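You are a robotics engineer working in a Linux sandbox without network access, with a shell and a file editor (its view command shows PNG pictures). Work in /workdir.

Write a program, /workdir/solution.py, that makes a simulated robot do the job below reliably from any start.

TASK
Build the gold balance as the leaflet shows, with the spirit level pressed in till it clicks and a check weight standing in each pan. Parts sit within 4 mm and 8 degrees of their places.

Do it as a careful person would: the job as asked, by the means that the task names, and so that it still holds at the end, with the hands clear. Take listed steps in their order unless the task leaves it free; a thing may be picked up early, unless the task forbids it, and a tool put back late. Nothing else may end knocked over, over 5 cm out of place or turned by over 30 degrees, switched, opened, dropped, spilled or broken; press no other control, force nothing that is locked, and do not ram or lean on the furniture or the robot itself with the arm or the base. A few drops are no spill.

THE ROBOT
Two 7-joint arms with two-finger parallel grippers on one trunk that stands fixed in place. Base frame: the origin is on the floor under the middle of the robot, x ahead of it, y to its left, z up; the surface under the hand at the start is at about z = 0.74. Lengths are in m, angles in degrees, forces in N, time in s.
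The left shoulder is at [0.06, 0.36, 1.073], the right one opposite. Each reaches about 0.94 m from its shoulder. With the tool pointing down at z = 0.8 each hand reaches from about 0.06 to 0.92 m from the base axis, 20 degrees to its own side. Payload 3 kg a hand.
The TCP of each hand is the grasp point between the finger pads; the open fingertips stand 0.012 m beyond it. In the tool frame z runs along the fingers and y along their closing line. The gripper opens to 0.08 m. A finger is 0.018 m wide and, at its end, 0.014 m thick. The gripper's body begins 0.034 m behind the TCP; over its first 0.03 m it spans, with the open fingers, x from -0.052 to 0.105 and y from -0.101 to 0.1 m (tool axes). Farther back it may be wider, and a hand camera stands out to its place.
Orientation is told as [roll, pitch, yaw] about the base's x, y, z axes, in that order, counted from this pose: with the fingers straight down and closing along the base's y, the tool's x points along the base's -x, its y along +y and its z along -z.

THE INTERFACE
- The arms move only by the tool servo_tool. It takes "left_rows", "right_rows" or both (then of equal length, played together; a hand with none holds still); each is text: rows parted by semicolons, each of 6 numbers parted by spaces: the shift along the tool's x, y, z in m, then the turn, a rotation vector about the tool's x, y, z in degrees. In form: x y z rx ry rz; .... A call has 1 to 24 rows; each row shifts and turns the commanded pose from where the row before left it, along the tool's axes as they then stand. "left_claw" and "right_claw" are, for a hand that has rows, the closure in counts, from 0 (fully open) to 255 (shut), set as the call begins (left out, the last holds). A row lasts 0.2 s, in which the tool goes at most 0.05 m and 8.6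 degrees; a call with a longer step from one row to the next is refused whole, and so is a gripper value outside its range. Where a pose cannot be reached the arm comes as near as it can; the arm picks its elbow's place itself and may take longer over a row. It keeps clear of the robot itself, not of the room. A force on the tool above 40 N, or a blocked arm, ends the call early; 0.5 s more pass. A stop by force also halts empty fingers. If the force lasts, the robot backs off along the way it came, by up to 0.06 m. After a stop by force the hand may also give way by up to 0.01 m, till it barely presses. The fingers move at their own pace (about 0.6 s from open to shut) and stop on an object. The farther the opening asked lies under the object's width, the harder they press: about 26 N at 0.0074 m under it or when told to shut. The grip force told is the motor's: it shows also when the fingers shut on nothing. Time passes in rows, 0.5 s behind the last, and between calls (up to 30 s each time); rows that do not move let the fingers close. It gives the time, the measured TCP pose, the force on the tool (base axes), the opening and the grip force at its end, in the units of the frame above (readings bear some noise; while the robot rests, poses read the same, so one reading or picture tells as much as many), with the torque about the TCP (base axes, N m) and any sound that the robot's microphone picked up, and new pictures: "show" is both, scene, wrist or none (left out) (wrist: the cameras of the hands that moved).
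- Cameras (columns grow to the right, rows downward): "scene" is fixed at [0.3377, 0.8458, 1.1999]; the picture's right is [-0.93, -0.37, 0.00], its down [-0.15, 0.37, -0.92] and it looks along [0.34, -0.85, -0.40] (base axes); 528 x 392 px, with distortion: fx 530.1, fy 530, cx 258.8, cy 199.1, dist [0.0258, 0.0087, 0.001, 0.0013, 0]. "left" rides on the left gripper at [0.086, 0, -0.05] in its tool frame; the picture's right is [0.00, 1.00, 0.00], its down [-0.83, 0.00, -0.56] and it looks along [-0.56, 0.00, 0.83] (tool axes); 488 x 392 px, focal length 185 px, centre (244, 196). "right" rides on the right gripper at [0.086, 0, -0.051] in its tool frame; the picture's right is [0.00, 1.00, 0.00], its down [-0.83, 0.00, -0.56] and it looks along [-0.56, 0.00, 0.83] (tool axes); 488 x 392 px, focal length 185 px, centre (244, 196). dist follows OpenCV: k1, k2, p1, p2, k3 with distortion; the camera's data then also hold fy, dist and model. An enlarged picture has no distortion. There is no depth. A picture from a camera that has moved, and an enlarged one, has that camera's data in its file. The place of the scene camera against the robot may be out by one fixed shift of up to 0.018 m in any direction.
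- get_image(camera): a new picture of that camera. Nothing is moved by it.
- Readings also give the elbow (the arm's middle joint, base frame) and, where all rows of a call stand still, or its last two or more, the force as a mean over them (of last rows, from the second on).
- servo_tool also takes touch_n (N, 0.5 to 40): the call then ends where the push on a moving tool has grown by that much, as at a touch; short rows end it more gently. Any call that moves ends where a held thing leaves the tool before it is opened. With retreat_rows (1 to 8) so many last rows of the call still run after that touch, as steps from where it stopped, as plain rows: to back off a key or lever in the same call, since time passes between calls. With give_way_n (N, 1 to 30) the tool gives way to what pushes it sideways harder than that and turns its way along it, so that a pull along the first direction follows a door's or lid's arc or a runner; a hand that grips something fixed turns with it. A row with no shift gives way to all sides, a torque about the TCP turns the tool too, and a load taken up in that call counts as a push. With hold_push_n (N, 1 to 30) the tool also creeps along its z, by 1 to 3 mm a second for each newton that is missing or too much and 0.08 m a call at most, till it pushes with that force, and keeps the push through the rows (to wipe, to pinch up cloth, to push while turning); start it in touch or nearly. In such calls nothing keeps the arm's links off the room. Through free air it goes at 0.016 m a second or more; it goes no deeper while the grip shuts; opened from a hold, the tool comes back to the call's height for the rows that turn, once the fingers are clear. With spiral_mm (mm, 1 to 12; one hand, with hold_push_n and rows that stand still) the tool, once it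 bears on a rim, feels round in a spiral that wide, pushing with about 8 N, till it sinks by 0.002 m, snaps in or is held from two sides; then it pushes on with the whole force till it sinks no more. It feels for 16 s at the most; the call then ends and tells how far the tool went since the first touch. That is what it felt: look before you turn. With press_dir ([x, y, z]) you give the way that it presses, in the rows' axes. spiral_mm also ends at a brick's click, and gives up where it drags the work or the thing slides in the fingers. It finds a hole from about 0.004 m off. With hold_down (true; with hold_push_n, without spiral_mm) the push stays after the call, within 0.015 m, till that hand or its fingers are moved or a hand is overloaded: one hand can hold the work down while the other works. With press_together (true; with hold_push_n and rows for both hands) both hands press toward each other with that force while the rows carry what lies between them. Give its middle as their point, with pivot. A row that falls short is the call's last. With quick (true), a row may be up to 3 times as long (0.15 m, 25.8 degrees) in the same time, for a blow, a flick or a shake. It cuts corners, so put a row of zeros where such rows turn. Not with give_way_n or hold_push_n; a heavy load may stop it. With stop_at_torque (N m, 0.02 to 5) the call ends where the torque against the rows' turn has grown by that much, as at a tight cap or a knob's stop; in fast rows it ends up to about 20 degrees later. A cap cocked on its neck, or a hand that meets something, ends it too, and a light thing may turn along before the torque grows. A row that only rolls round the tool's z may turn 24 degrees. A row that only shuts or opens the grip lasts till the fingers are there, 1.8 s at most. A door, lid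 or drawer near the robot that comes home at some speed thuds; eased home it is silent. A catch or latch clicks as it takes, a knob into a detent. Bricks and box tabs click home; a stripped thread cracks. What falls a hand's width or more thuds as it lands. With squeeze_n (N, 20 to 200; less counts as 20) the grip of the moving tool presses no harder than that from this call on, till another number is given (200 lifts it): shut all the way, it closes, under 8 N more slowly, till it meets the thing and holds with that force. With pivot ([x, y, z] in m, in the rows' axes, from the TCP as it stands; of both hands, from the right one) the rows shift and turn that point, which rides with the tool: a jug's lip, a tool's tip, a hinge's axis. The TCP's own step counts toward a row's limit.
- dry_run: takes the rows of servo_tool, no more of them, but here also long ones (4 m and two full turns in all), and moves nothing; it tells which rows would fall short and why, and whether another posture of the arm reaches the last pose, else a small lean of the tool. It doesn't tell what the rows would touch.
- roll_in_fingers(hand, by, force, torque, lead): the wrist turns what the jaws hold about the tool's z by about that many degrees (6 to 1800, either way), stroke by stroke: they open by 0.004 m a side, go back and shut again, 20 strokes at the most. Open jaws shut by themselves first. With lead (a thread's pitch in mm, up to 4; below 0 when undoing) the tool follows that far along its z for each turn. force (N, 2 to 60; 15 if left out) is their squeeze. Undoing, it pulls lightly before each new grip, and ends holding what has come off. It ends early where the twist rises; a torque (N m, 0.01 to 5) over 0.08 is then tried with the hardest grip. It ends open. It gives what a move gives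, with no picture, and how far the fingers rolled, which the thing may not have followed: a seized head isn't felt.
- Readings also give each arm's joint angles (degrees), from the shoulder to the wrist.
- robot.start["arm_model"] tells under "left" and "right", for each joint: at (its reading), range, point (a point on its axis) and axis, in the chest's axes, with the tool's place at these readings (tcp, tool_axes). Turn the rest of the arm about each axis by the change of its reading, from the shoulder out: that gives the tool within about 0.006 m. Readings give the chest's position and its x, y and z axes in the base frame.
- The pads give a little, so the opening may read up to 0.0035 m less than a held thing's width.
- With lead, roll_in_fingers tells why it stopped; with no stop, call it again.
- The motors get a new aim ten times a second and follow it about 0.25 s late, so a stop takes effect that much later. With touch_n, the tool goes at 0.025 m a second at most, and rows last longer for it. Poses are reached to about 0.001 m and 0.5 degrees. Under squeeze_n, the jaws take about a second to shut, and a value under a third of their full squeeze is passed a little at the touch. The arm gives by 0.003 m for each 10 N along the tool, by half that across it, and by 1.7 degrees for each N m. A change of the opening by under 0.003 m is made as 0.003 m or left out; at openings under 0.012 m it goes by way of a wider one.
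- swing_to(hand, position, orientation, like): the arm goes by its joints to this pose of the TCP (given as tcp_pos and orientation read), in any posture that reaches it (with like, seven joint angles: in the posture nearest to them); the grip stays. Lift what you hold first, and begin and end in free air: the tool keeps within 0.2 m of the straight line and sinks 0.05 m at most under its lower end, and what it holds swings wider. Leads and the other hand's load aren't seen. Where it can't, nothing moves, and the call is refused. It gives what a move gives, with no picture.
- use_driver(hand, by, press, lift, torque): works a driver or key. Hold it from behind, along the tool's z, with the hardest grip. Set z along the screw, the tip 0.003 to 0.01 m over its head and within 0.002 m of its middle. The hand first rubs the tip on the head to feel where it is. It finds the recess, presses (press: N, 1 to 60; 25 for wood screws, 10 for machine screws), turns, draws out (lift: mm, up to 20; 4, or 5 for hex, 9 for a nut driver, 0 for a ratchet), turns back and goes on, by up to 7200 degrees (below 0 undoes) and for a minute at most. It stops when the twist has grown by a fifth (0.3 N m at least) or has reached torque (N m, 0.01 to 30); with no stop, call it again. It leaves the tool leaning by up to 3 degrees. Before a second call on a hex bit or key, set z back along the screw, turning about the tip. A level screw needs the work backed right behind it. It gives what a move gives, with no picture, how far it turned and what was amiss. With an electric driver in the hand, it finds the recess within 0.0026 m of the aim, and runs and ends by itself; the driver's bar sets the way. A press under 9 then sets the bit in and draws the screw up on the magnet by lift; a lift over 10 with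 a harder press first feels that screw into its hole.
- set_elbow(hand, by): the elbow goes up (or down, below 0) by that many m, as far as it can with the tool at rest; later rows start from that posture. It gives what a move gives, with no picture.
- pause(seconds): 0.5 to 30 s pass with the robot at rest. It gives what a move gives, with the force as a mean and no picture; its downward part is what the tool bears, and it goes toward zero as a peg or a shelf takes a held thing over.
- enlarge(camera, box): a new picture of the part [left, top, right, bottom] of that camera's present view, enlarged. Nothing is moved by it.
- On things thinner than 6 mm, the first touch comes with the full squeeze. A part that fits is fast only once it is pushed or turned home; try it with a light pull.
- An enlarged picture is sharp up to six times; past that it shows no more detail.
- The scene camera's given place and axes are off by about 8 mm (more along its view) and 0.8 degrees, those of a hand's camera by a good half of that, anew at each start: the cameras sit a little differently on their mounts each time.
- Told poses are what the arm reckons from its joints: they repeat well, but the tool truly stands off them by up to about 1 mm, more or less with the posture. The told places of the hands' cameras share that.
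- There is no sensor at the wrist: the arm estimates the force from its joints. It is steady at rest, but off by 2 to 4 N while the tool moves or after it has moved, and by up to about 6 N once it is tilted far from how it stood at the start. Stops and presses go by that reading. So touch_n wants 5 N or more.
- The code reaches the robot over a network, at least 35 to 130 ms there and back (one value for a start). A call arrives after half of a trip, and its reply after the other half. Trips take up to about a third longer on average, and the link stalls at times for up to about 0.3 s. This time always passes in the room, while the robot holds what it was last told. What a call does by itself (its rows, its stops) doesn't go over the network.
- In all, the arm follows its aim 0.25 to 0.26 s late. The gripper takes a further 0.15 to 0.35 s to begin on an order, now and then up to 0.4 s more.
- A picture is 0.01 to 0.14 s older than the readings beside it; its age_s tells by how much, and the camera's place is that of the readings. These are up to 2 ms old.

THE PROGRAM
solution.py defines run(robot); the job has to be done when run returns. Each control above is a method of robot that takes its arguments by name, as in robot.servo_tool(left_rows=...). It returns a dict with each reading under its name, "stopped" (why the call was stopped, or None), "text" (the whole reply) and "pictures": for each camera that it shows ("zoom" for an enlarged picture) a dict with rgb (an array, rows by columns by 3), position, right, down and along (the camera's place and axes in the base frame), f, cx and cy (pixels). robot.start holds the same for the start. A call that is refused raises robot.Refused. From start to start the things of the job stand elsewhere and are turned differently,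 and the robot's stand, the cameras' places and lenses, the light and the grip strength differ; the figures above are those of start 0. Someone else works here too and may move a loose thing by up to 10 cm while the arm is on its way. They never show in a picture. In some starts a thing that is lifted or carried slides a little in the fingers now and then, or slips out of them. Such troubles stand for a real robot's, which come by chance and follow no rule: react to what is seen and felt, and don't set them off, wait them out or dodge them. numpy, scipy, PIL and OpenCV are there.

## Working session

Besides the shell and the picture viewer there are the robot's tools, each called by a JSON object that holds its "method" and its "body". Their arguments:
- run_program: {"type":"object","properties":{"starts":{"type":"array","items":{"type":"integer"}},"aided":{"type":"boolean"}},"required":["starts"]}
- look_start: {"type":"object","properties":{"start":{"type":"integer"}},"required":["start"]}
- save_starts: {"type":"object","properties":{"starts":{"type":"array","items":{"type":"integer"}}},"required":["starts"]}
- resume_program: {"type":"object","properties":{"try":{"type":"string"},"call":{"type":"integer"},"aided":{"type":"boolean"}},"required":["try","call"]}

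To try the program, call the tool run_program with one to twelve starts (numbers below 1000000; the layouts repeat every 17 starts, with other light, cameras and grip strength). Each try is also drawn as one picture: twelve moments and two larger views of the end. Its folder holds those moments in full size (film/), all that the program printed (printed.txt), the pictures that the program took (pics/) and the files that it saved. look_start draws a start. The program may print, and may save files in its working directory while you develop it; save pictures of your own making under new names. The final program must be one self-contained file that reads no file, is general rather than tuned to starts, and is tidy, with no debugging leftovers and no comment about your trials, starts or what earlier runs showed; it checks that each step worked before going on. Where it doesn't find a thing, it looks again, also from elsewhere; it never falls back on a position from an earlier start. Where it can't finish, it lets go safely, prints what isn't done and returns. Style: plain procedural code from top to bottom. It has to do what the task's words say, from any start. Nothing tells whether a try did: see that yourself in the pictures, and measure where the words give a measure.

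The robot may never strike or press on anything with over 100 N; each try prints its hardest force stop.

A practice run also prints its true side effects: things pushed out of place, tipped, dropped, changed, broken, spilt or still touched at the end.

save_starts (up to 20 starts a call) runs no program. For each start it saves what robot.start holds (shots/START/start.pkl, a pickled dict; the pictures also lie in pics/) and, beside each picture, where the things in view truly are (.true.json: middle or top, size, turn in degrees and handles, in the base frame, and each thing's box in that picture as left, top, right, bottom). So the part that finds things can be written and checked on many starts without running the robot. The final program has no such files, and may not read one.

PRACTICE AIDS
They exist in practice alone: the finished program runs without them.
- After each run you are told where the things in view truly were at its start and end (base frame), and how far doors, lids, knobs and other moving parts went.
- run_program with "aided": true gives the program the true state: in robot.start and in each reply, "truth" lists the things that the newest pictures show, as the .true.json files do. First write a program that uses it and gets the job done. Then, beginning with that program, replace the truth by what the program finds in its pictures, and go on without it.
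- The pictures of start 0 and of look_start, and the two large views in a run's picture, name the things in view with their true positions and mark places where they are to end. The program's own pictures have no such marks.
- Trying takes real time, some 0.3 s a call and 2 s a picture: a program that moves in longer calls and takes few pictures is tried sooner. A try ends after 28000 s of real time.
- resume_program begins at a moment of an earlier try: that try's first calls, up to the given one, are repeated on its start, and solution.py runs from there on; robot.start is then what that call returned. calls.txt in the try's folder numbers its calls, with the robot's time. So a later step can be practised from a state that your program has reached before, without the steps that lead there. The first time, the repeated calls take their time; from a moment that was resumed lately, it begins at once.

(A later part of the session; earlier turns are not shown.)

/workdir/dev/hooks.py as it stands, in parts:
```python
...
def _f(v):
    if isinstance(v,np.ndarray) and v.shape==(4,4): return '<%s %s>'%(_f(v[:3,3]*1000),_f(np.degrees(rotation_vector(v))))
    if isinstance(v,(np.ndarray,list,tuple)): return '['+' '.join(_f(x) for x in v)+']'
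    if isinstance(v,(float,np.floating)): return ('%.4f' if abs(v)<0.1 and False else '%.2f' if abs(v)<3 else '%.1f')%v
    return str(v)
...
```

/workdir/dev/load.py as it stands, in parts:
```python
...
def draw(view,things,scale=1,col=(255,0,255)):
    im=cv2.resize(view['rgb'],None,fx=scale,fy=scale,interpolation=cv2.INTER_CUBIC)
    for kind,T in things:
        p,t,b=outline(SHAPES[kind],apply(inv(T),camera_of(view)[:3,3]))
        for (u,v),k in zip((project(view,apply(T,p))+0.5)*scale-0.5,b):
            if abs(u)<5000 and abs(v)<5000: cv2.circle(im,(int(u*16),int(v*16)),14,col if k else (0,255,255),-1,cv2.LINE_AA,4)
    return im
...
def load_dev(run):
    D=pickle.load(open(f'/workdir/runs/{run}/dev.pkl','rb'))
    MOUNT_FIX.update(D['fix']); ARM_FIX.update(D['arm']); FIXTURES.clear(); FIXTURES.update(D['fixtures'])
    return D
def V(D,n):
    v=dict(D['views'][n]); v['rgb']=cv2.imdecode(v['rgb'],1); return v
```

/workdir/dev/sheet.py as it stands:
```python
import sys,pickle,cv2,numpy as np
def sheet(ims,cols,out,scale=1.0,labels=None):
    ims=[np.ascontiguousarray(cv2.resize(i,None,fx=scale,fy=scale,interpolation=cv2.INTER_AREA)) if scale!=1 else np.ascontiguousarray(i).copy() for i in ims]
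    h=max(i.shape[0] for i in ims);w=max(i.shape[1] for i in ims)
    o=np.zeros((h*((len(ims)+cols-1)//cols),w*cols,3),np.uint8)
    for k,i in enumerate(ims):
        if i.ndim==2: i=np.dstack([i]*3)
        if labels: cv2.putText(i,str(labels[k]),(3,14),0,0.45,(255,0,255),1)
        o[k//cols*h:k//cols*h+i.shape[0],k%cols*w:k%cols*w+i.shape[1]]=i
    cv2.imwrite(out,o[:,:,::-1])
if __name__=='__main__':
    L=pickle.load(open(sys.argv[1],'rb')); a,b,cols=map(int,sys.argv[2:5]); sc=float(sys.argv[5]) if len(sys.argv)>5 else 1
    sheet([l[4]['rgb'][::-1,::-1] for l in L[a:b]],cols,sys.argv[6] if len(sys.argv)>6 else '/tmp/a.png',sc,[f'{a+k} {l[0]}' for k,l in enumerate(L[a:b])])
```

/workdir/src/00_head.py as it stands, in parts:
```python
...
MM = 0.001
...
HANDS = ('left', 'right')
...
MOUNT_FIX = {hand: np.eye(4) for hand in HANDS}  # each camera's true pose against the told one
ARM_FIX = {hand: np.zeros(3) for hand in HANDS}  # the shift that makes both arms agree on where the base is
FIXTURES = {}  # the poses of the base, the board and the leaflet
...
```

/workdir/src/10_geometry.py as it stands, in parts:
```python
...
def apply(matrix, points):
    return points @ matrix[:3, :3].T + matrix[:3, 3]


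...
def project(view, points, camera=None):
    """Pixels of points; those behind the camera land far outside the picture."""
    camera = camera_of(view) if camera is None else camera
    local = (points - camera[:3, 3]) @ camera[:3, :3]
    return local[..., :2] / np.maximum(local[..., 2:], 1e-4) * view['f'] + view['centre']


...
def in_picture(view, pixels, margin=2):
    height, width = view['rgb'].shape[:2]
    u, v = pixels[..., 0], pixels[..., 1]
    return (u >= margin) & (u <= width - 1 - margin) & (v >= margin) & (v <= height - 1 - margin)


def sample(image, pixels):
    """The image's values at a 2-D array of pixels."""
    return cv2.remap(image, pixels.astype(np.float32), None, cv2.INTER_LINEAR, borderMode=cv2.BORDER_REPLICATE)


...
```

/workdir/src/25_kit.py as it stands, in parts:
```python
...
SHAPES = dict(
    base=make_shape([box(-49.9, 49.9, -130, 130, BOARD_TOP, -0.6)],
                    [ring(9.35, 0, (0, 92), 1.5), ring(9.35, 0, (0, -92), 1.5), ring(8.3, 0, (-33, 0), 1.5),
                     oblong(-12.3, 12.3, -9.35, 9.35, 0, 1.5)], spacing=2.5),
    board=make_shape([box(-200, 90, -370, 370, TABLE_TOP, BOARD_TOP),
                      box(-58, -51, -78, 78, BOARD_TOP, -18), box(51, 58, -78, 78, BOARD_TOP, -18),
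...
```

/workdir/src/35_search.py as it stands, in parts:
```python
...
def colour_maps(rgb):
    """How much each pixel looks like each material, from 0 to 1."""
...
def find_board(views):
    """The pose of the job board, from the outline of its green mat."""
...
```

View /tmp/v.png

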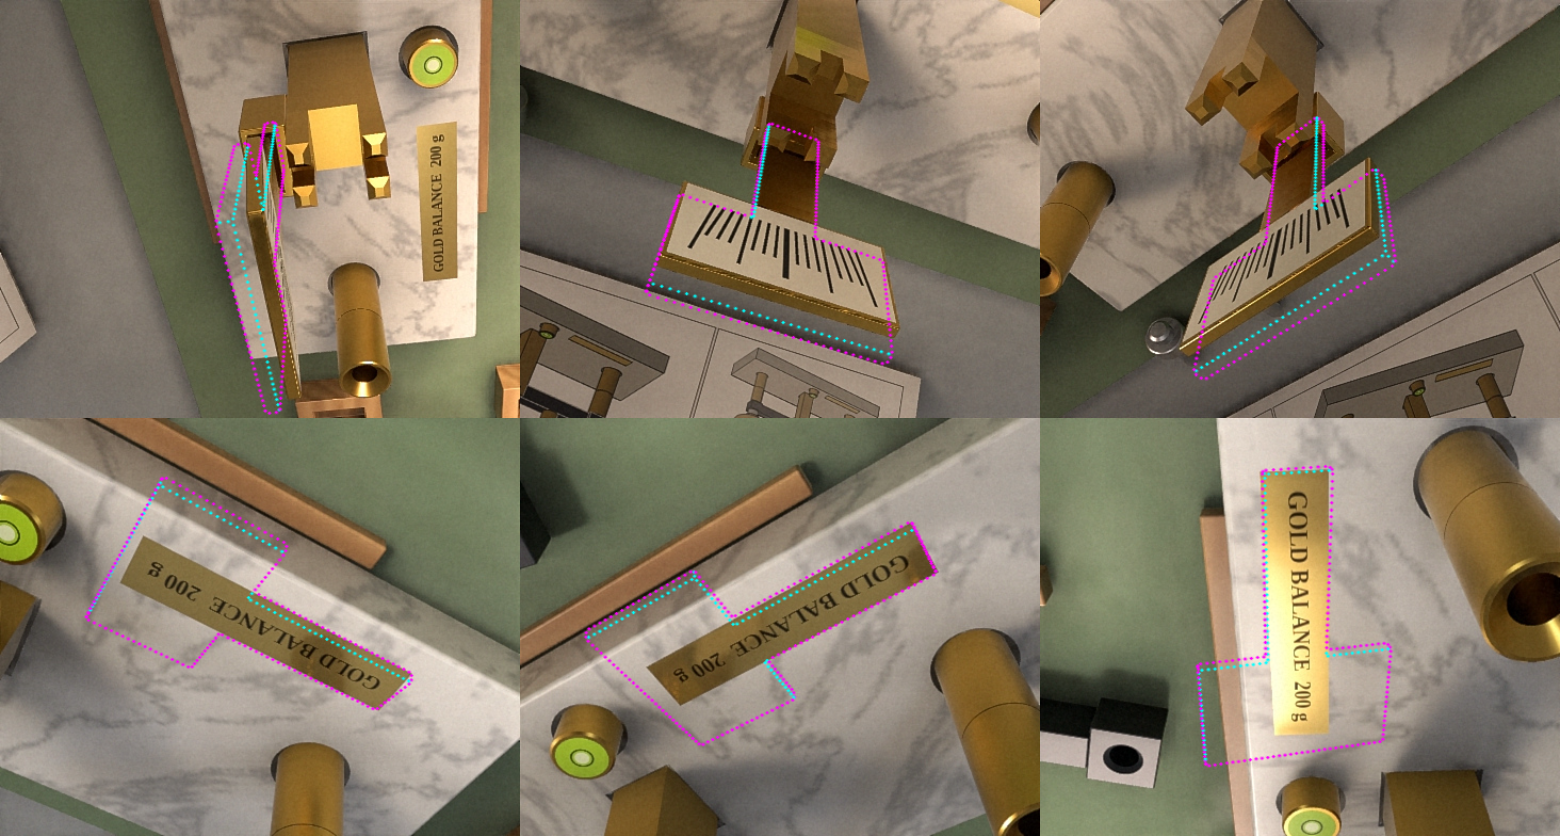

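```bash
cd /workdir; cat > dev/near.py <<'EOF'
import sys,re,glob,numpy as np
for f in sorted(sum((glob.glob(f'/workdir/runs/{a}*/log.txt') for a in sys.argv[1:]),[])):
    print('==',f.split('/')[-2]); step=''
    for l in open(f).read().split('\n'):
        w=l.split(); show=False
        if not w: continue
        if l.startswith('STEP'): step=' '.join(w[1:-1]); continue
        errs=[np.array(list(map(float,m.split()))) for m in re.findall(r'err\[([^\]]*)\]',l)]
        if l.startswith('located'): show=float(w[4])<0.56 or w[2]!=w[3] or (errs and np.linalg.norm(errs[0])>2.2)
        elif l.startswith('pregrasp'): show=float(w[2])<0.5
        elif l.startswith('parent'): show=float(w[2])<0.45
        elif l.startswith('inhand'):
            v=np.array(list(map(float,re.findall(r'\[([^\]]*)\]',l)[1].split()))); show=np.linalg.norm(v[:3])>2 or abs(v[3])>4 or (errs and np.linalg.norm(errs[-1][:2])>2.2)
        elif l.startswith('lowered'):
            v=np.array(list(map(float,re.findall(r'\[([^\]]*)\]',l)[0].split()))); show=abs(v[2])>2.2 or np.linalg.norm(v[:2])>2
        elif l.startswith('grasped'): show=abs(float(w[1])-float(w[2]))>2
        elif l.startswith('plan'): show='STOP' in l or float(w[4])>6.5
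        elif l.startswith('off seat'):
            v=np.array(list(map(float,re.findall(r'\[([^\]]*)\]',l)[0].split()))); show=abs(v[2])>1.8 or np.linalg.norm(v[:2])>2 or float(w[-1])>5
        elif l.startswith('  call'): show='touch' not in l.split('|')[1] or "'touch_n': 8" in l
        elif w[0] in('posture','ELBOW','calib') or l.startswith('found@38'): show=False
        else: show=True
        if show: print(step[:9].ljust(9),l[:int(190)])
EOF
python dev/near.py 013_start0 013_start1 013_start2 013_start7 | grep -v "^.*013_start14" | head -150
```

```text
== 013_start0
          located@38 right weight weight 0.48 [741.3 -341.9 762.9] err[0.28 0.12 -1.06] tilt 1/0
          located@41 right weight weight 0.54 [531.2 -285.8 763.4] err[0.19 0.20 -0.62] tilt 2/0
          located@65 left beam beam 0.54 [578.0 210.4 759.7] err[0.02 0.43 -0.28] tilt 1/0
spirit le lowered [-0.10 0.01 2.59] [1.40 1.20 -2.00]
left post plan post right final 9.7 w18 grip [-8 0 61] lean50 tw124 -> lean40 tw-35 
right pos   call {} | row 5 (left hand): the held thing left the tool
right pos DROPPED 0.00 <[592.1 346.5 858.2] [1.74 0.96 179.1]>
pointer   plan pointer left final 7.1 w12 grip [-1 1 25] lean30 tw71 -> lean30 tw27 
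left carr plan carrier right STOP [568 -102 752] t80 5.1 w7 grip [-10 0 16] lean1 tw33 -> lean20 tw62 
left carr plan carrier left final 10.2 w18 grip [-7 0 45] lean28 tw123 -> lean50 tw21 short5
left carr lowered [-0.01 -0.24 5.0] [-1.70 2.30 -0.10]
right car plan carrier right final 7.3 w18 grip [-5 0 45] lean19 tw-5 -> lean50 tw-90 short5
right car lowered [0.17 -0.09 4.8] [1.20 0.50 0.10]
left weig plan weight right STOP [583 -33 749] t0 0.32 w18 grip [0 0 18] lean4 tw-8 -> lean5 tw-32 
left weig   call {} | row 8 (right hand): the held thing left the tool
left weig DROPPED 0.00 <[569.4 -99.9 794.0] [0.69 0.13 -134.7]>
left weig located@161 right weight weight 0.04 [569.0 -99.9 765.2] err[16.0 75.1 1.18] tilt 1/0
left weig found@188 wei21(553,-174,t1)
left weig located@188 right weight weight 0.47 [553.3 -175.1 762.4] err[0.32 -0.10 -1.59] tilt 1/0
right wei END 1145.6 real 1607.4 cpu 239.4
== 013_start1
          located@47 right weight weight 0.48 [732.7 -185.7 762.8] err[-0.32 0.33 -1.23] tilt 2/0
          located@53 left weight weight 0.51 [684.5 14.0 763.5] err[-0.52 -0.00 -0.49] tilt 1/0
          located@56 left beam beam 0.53 [569.8 75.2 759.0] err[-0.18 0.18 -0.04] tilt 6/7
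spirit le plan level left STOP [662 110 757] t90 4.4 w15 grip [-16 1 7] lean10 tw-6 -> lean10 tw22 
spirit le plan level left STOP [603 28 752] t30 5.4 w16 grip [-9 0 9] lean30 tw112 -> lean30 tw77 
spirit le inhand@89 [0.73 0.73 0.67] [0.01 -0.03 -0.99 6.7] prior err[0.05 0.37 -1.24] tilt 30/30 fit err[-0.28 -0.02 -0.39] tilt 37/30
right pos plan post left STOP [633 -6 758] t90 1.02 w18 grip [-5 0 32] lean0 tw86 -> lean0 tw120 
right pos plan post left final 9.2 w18 grip [-7 0 43] lean45 tw119 -> lean45 tw54 
right pos lowered [0.11 -0.54 11.5] [1.60 -1.30 2.90]
right pos SPIRAL [-0.69 -0.44 -0.43] [2.60 -0.10 2.00]
left carr plan carrier right final 7.0 w18 grip [-5 0 46] lean23 tw-13 -> lean40 tw147 short5
left carr lowered [0.41 0.48 4.3] [0.50 -5.1 0.60]
right car plan carrier right final 8.6 w18 grip [-7 0 45] lean30 tw-86 -> lean50 tw69 short6
right car lowered [-0.08 0.02 5.7] [-1.90 -0.70 0.10]
right wei END 1061.3 real 1508.2 cpu 238.1
          found@62 pan39(534,-243,t2) pan37(651,-299,t0) bea28(553,-56,t2) poi61(654,171,t0) pil22(829,-16,t1) pos43(640,46,t0) pos37(858,190,t90) pla24(654,101,t0) col36(628,247,t2) col36(565,-182,t4
          located@77 right carrier carrier 0.54 [815.1 -181.6 753.6] err[0.13 -0.58 -0.36] tilt 69/69
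          located@80 right weight weight 0.49 [558.4 -134.5 763.7] err[0.35 -0.51 -0.26] tilt 2/0
spirit le lowered [-0.25 0.09 2.72] [-0.70 0.60 0.90]
spirit le SPIRAL [0.65 0.39 0.12] [-1.70 0.10 2.90]
pillar    plan pillar left STOP [569 -14 749] t0 5.0 w36 grip [6 -2 71] lean25 tw141 -> lean25 tw-54 
right pos plan post left STOP [584 65 758] t90 2.75 w18 grip [-7 0 40] lean10 tw14 -> lean10 tw-57 
right pos plan post left final 9.1 w18 grip [-8 0 43] lean45 tw-57 -> lean45 tw39 
index pla located@142 right plate plate 0.41 [745.7 -87.9 858.1] err[1.71 -0.94 2.09] tilt 2/4
index pla found@169 pla8(693,-30,t90)
index pla located@169 left plate plate 0.49 [692.7 -29.8 774.2] err[-51.3 57.2 -81.8] tilt 87/4
index pla NO PLAN plate <[693.9 6.1 772.2] [62.7 74.8 -81.1]>
index pla located@172 left plate plate 0.57 [693.5 -27.4 771.1] err[-50.5 59.6 -84.9] tilt 90/4
index pla NO PLAN plate <[693.4 -63.4 771.3] [-69.1 70.0 69.5]>
index pla located@175 left plate plate 0.56 [693.4 -27.2 771.5] err[-50.6 59.8 -84.5] tilt 90/4
index pla NO PLAN plate <[693.3 -63.2 771.6] [-68.8 70.4 70.0]>
index pla located@178 left plate plate 0.57 [693.3 -29.8 771.6] err[-50.7 57.2 -84.4] tilt 90/4
index pla END 838.7 real 1197.3 cpu 227.4
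== 013_start16
          located@50 left beam beam 0.45 [659.0 22.1 767.6] err[0.02 1.07 -0.40] tilt 1/0
spirit le plan level left final 8.4 w16 grip [-1 1 20] lean30 tw33 -> lean30 tw91 
beam      inhand@112 [0.72 0.70 0.62] [-0.13 -0.50 -2.10 1.31] prior err[-0.24 0.39 -0.96] tilt 0/0 fit err[0.26 1.07 1.04] tilt 1/0
left carr plan carrier right STOP [618 -51 752] t80 7.8 w10 grip [-17 1 39] lean11 tw-8 -> lean11 tw-32 
left carr   call {} | row 10 (right hand): the held thing left the tool
left carr DROPPED 0.00 <[617.9 -50.2 788.5] [-62.1 61.5 73.8]>
left carr plan carrier left final 9.2 w18 grip [-7 0 45] lean34 tw-17 -> lean45 tw105 short6
left carr lowered [0.17 0.25 5.9] [2.40 -4.0 0.90]
right car plan carrier right STOP [618 -81 752] t80 12.0 w10 grip [-17 4 39] lean23 tw-31 -> lean10 tw-29 
right car inhand@141 [0.51 0.49 0.43] [0.35 0.07 0.54 0.02] prior err[-2.79 0.05 2.27] tilt 80/79 fit err[-3.2 0.21 1.77] tilt 80/79
right car plan carrier right final 8.1 w18 grip [-7 0 45] lean30 tw61 -> lean50 tw66 short6
right car lowered [0.16 0.23 5.6] [0.00 2.00 -0.60]
right pan grasped 55.9 58.0 [0.47 1.11 0.07]
left weig   call {} | heard: thud / row 6 (left hand): the held thing left the tool
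left weig DROPPED 0.00 <[717.3 30.5 889.1] [0.19 0.33 -123.5]>
left weig located@161 left weight weight 0.52 [702.9 1.80 762.7] err[-0.12 0.80 -1.33] tilt 0/0
right wei END 974.3 real 1406.8 cpu 216.2
== 013_start2
          located@38 right weight weight 0.55 [652.3 -284.1 763.7] err[0.28 -0.05 -0.30] tilt 1/0
          located@56 left beam beam 0.55 [653.9 23.0 767.2] err[-0.07 -0.05 0.17] tilt 4/4
spirit le plan level left STOP [604 137 753] t30 8.9 w16 grip [-9 0 10] lean27 tw84 -> lean35 tw22 
left carr plan carrier right final 10.1 w18 grip [-2 1 48] lean35 tw-35 -> lean35 tw32 short3
left carr   call {} | row 4 (right hand): the held thing left the tool
left carr DROPPED 0.00 <[875.1 -140.7 868.6] [-0.00 -0.01 2.60]>
left carr plan carrier right STOP [618 8 752] t80 14.6 w10 grip [-17 -2 39] lean21 tw-6 -> lean14 tw145 
left carr plan carrier right final 8.7 w18 grip [-7 0 45] lean34 tw59 -> lean45 tw-36 short6
left carr lowered [-0.00 0.08 5.0] [1.10 1.90 0.10]
right car plan carrier right STOP [618 -82 752] t80 3.7 w18 grip [-5 0 40] lean4 tw-88 -> lean5 tw60 
right car plan carrier right final 7.5 w18 grip [-7 0 45] lean45 tw61 -> lean35 tw43 short5
right car lowered [0.04 -0.12 4.9] [3.2 2.40 3.0]
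right pan grasped 55.4 58.0 [-1.18 -0.57 -0.62]
right pan   call {} | row 5 (right hand): the held thing left the tool
right pan DROPPED 0.00 <[747.9 -272.9 871.2] [0.37 0.23 -143.1]>
left weig plan weight right STOP [603 48 751] t15 6.6 w18 grip [-8 0 17] lean45 tw142 -> lean30 tw76 
left weig   call {} | heard: thud / row 7 (left hand): the held thing left the tool
left weig DROPPED 0.00 <[673.3 88.6 889.5] [0.49 0.05 -141.1]>
left weig located@180 left weight weight 0.02 [672.0 89.0 765.1] err[41.0 -73.0 7.1] tilt 4/90
left weig found@207 wei19(630,162,t89)
left weig located@207 left weight weight 0.53 [631.1 161.9 757.7] err[0.09 -0.15 -0.33] tilt 90/90
left weig plan weight left STOP [604 78 751] t16 5.0 w18 grip [-8 0 17] lean40 tw-75 -> lean34 tw73 
left weig   call {} | row 4 (left hand): the held thing left the tool
left weig DROPPED 0.00 <[630.3 173.0 819.0] [70.4 64.0 -64.5]>
left weig located@211 left weight weight 0.54 [630.2 159.6 757.6] err[0.25 -0.43 -0.36] tilt 90/90
left weig plan weight left STOP [604 78 751] t16 5.0 w18 grip [-8 0 17] lean40 tw-76 -> lean34 tw73 
left weig located@216 left weight weight 0.54 [602.5 75.8 764.0] err[0.54 -0.20 0.03] tilt 1/0
right wei END 1314.4 real 1764.5 cpu 281.3
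== 013_start7
          located@38 right weight weight 0.49 [614.2 -336.4 763.3] err[0.19 0.56 -0.74] tilt 2/0
          located@47 right weight weight 0.49 [505.3 -130.3 762.8] err[0.33 0.73 -1.17] tilt 1/0
          located@50 right carrier carrier 0.54 [762.2 -56.7 754.9] err[0.16 0.32 -0.12] tilt 75/74
          plan carrier right STOP [518 93 752] t80 12.6 w10 grip [-17 -5 39] lean27 tw162 -> lean10 tw-47 
beam      inhand@117 [0.70 0.71 0.63] [1.55 -0.31 -5.0 2.77] prior err[0.89 0.81 -0.22] tilt 0/0 fit err[1.19 0.63 5.0] tilt 3/0
beam      lowered [0.38 -0.29 2.39] [0.90 -0.20 0.90]
right col plan collar left STOP [551 99 757] t90 4.3 w10 grip [-16 0 5] lean0 tw-2 -> lean0 tw73 
right col plan collar left STOP [532 13 753] t35 6.6 w15 grip [-10 0 8] lean25 tw-18 -> lean30 tw14 
right col pregrasp@136 collar 0.05 [0.18 -0.01 0.01]
right col located@137 left collar collar -0.12 [531.8 13.3 755.2] err[19.8 98.3 1.23] tilt 1/0
right col found@164 col41(512,-85,t4)
left carr plan carrier left final 10.3 w18 grip [-7 0 45] lean50 tw117 -> lean30 tw91 short5
left carr pregrasp@177 carrier 0.47 [0.59 0.51 0.01]
left carr lowered [0.77 0.08 4.8] [0.00 -1.30 2.80]
right car plan carrier right STOP [518 -42 752] t80 3.4 w7 grip [-10 0 20] lean0 tw114 -> lean5 tw54 
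right car plan carrier right final 7.7 w18 grip [-7 0 45] lean40 tw52 -> lean40 tw66 short6
right car pregrasp@187 carrier 0.44 [0.03 -0.25 -0.01]
right car plan carrier right final 7.7 w18 grip [-7 0 45] lean40 tw52 -> lean40 tw66 short6
right car pregrasp@191 carrier 0.47 [-0.11 -0.37 -0.03]
right car lowered [0.31 -0.20 5.9] [1.30 1.80 -0.20]
right wei END 1171.8 real 1651.8 cpu 246.3
```

```bash
cd /workdir; cat > /tmp/w.py <<'EOF'
exec(open('/workdir/dev/load.py').read())
ims=[]
for run,n in [('013_start0',38),('013_start2',207),('013_start7',47)]:
    D=load_dev(run)
    last=next(i for i in range(n,n+4) if 'located' in D['views'][i]); guess,kind,where,merit,ns=D['views'][last]['located']
    for i in ns:
        v=V(D,i); c=(project(v,apply(where,SHAPES[kind]['middle']))*3).astype(int)
        im=np.pad(draw(v,[(kind,where)],3),((260,260),(260,260),(0,0))); ims.append(im[c[1]+20:c[1]+500,c[0]+20:c[0]+500])
sheet(ims,3,'/tmp/v.png')
EOF
python /tmp/w.py
```

```text
(no output)
```

View /tmp/v.png

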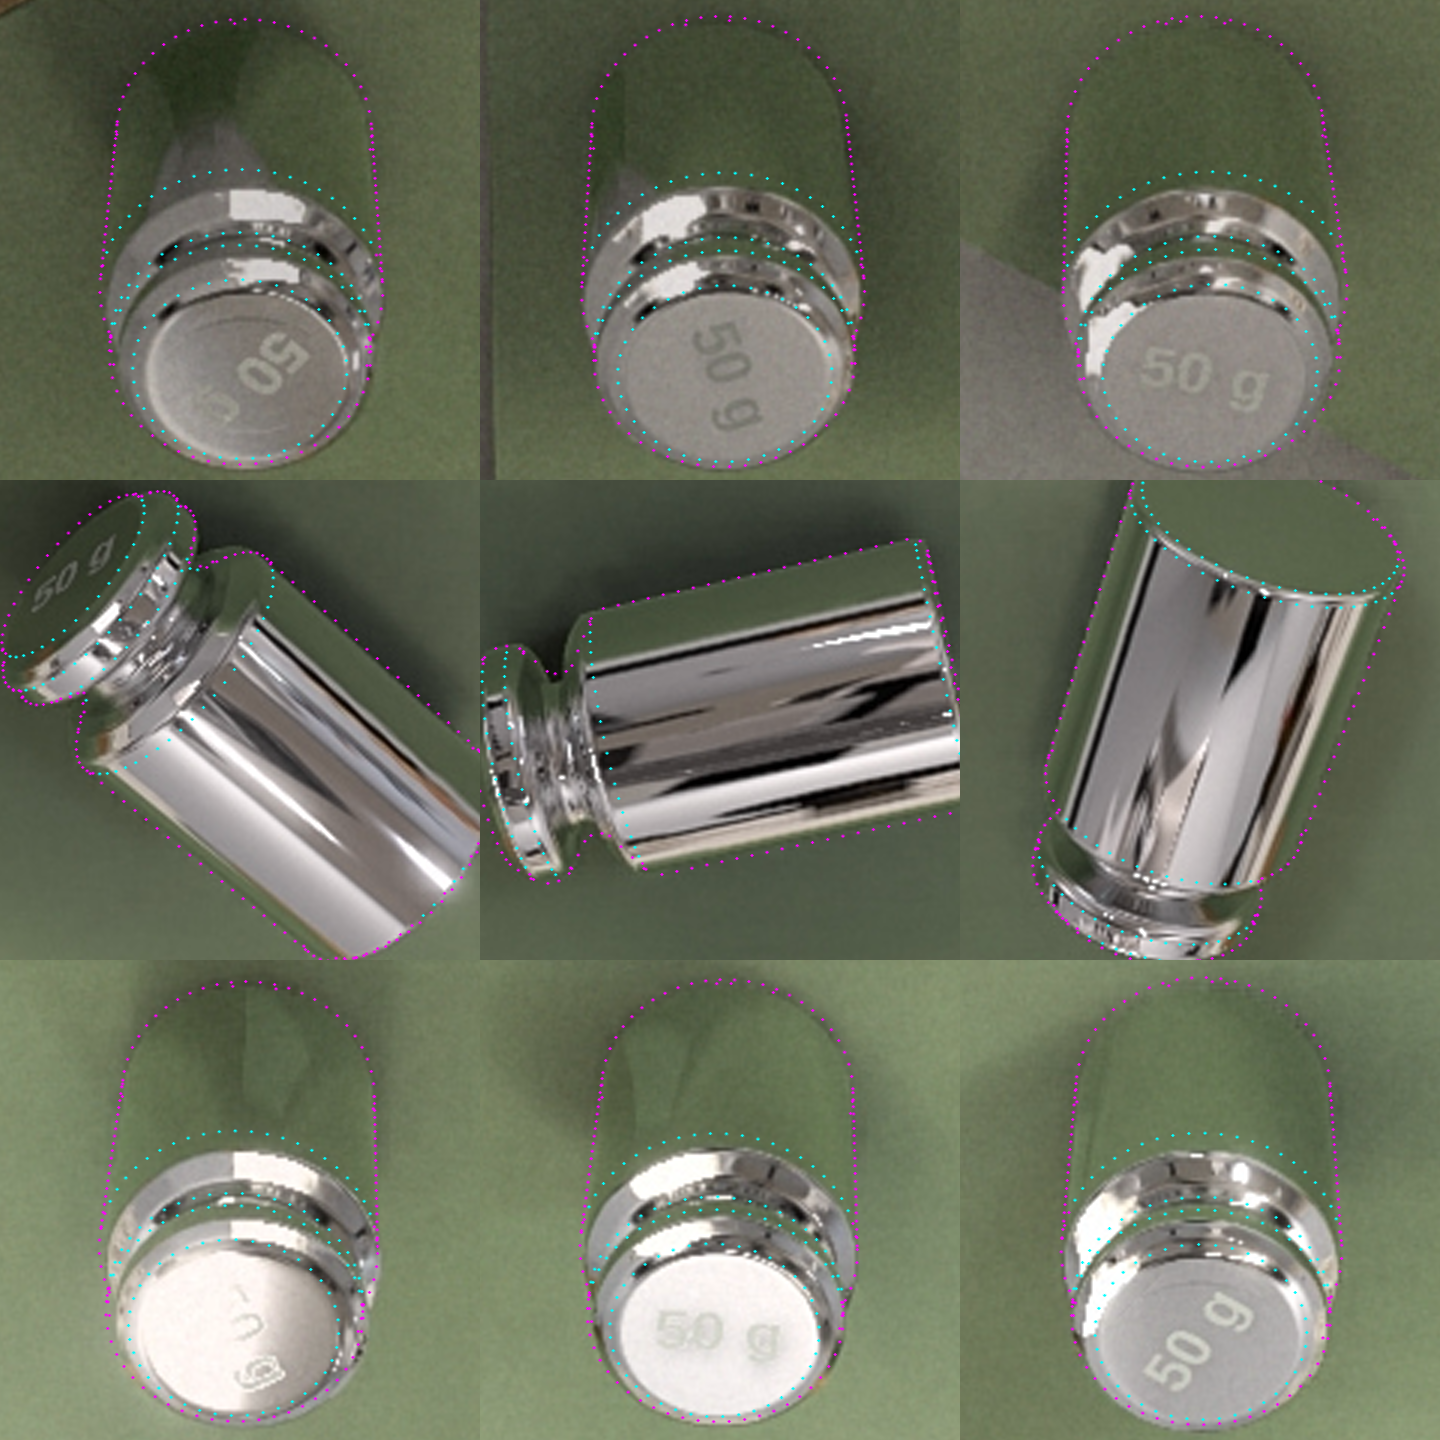

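```bash
cd /workdir; cat > /tmp/w.py <<'EOF'
exec(open('/workdir/dev/load.py').read())
ims=[]
for run in ['013_start0','013_start1','013_start2','013_start7','013_start14','013_start16']:
    D=load_dev(run); B=FIXTURES['base']
    x,y=np.mgrid[-55:-15:0.2,0:110:0.2]*MM; P=apply(B,np.dstack([x,y,0*x]))
    acc=[]
    for n,v in enumerate(D['views'][24:38],24):
        v=V(D,n); px=project(v,P)
        if in_picture(v,px).mean()>0.95: acc.append(sample(v['rgb'],px))
    im=np.median(acc,0).astype(np.uint8); ims.append(im)
    m=colour_maps(im)['brass']>0.5; lab,c=ndimage.label(ndimage.binary_closing(m,iterations=3)); k=np.bincount(lab.ravel())[1:].argmax()+1
    m=lab==k; print(run,len(acc),np.percentile(x[m],[1,99])*1000,np.percentile(y[m],[0.5,99.5])*1000)
sheet(ims,2,'/tmp/v.png')
EOF
python /tmp/w.py
```

```text
013_start0 7 [-36. -33.] [65.4  66.97]
013_start1 4 [-40.8 -32.2] [80.6 94. ]
013_start2 7 [-35.14 -32.6 ] [89.  90.2]
013_start7 7 [-36.15 -32.8 ] [80.6  83.88]
013_start14 2 [-36.   -32.72] [63.2  69.94]
013_start16 7 [-41.  -29.2] [26.4 94. ]
```

View /tmp/v.png

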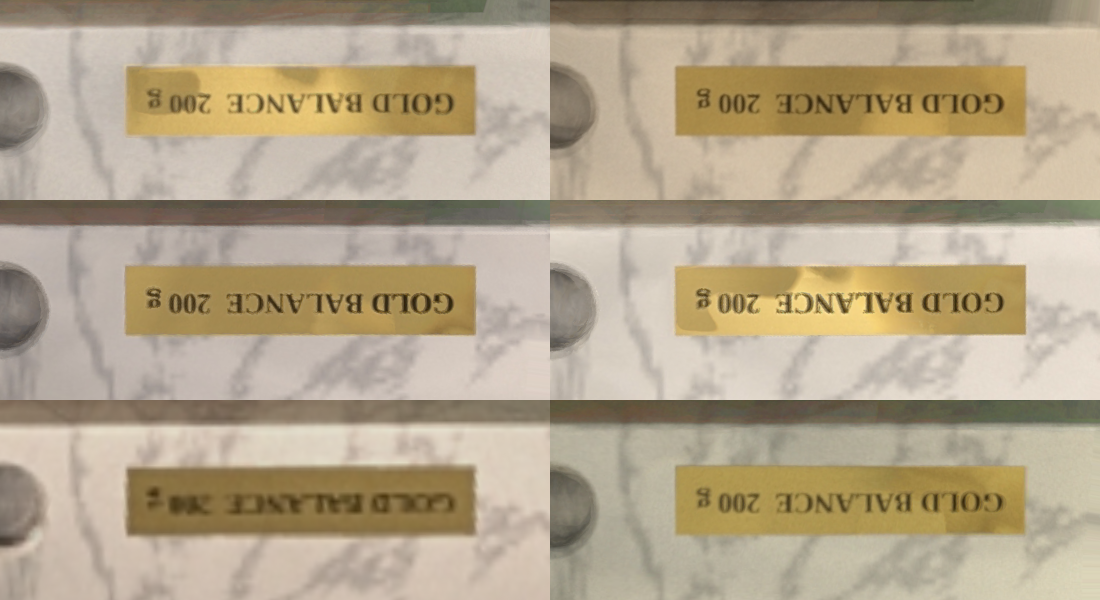

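```bash
cd /workdir; cat > /tmp/w.py <<'EOF'
exec(open('/workdir/dev/load.py').read())
ims=[]
for run in ['013_start0','013_start1','013_start2','013_start7','013_start14','013_start16','011_start3','011_start6','011_start15']:
    D=load_dev(run); FIXTURES.clear()
    for h in HANDS: MOUNT_FIX[h]=np.eye(4); ARM_FIX[h]=np.zeros(3)
    views=[V(D,n) for n in range(24)]
    height=0.749; x, y = np.mgrid[0.35:1.0:2 * MM, -0.6:0.6:2 * MM]
    points, green, shown,col = np.dstack([x, y, 0 * x + height]), 0, 1e-3,0
    for view in views:
        pixels = project(view, points); ip=in_picture(view, pixels)
        green = green + sample(colour_maps(view['rgb'])['mat'], pixels) * ip; shown = shown + ip; col=col+sample(view['rgb'],pixels)*ip[...,None].astype(float)
    b=find_board(views); print(run, None if b is None else _f(b), _f(D['fixtures']['board']))
    ims+=[(col/shown[...,None]).astype(np.uint8),(green/shown*255).astype(np.uint8)]
sheet(ims,4,'/tmp/v.png',0.66)
EOF
python /tmp/w.py
```

```text
013_start0 <[728.7 14.7 773.0] [0.00 0.00 -0.34]> <[728.1 12.3 772.8] [0.01 -0.00 -0.03]>
013_start1 <[775.4 13.5 773.0] [0.00 0.00 0.44]> <[777.5 12.4 772.7] [0.00 0.01 0.01]>
013_start2 <[777.1 64.2 773.0] [0.00 0.00 0.18]> <[778.4 62.2 773.2] [0.00 -0.00 -0.03]>
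013_start7 <[679.3 10.5 773.0] [0.00 0.00 -0.48]> <[677.8 13.0 773.3] [0.00 -0.01 0.03]>
013_start14 None <[728.6 -88.8 772.8] [-0.00 0.01 -0.02]>
013_start16 <[778.3 65.6 773.0] [0.00 0.00 -0.39]> <[778.2 63.5 773.1] [0.00 0.01 0.11]>
011_start3 <[681.0 -40.0 773.0] [0.00 0.00 0.00]> <[679.3 -37.8 772.8] [-0.01 -0.01 0.04]>
011_start6 <[677.0 13.6 773.0] [0.00 0.00 0.63]> <[677.7 12.0 772.4] [0.01 -0.01 0.02]>
011_start15 <[678.6 13.7 773.0] [0.00 0.00 0.43]> <[678.2 12.7 772.8] [0.01 -0.00 0.09]>
```

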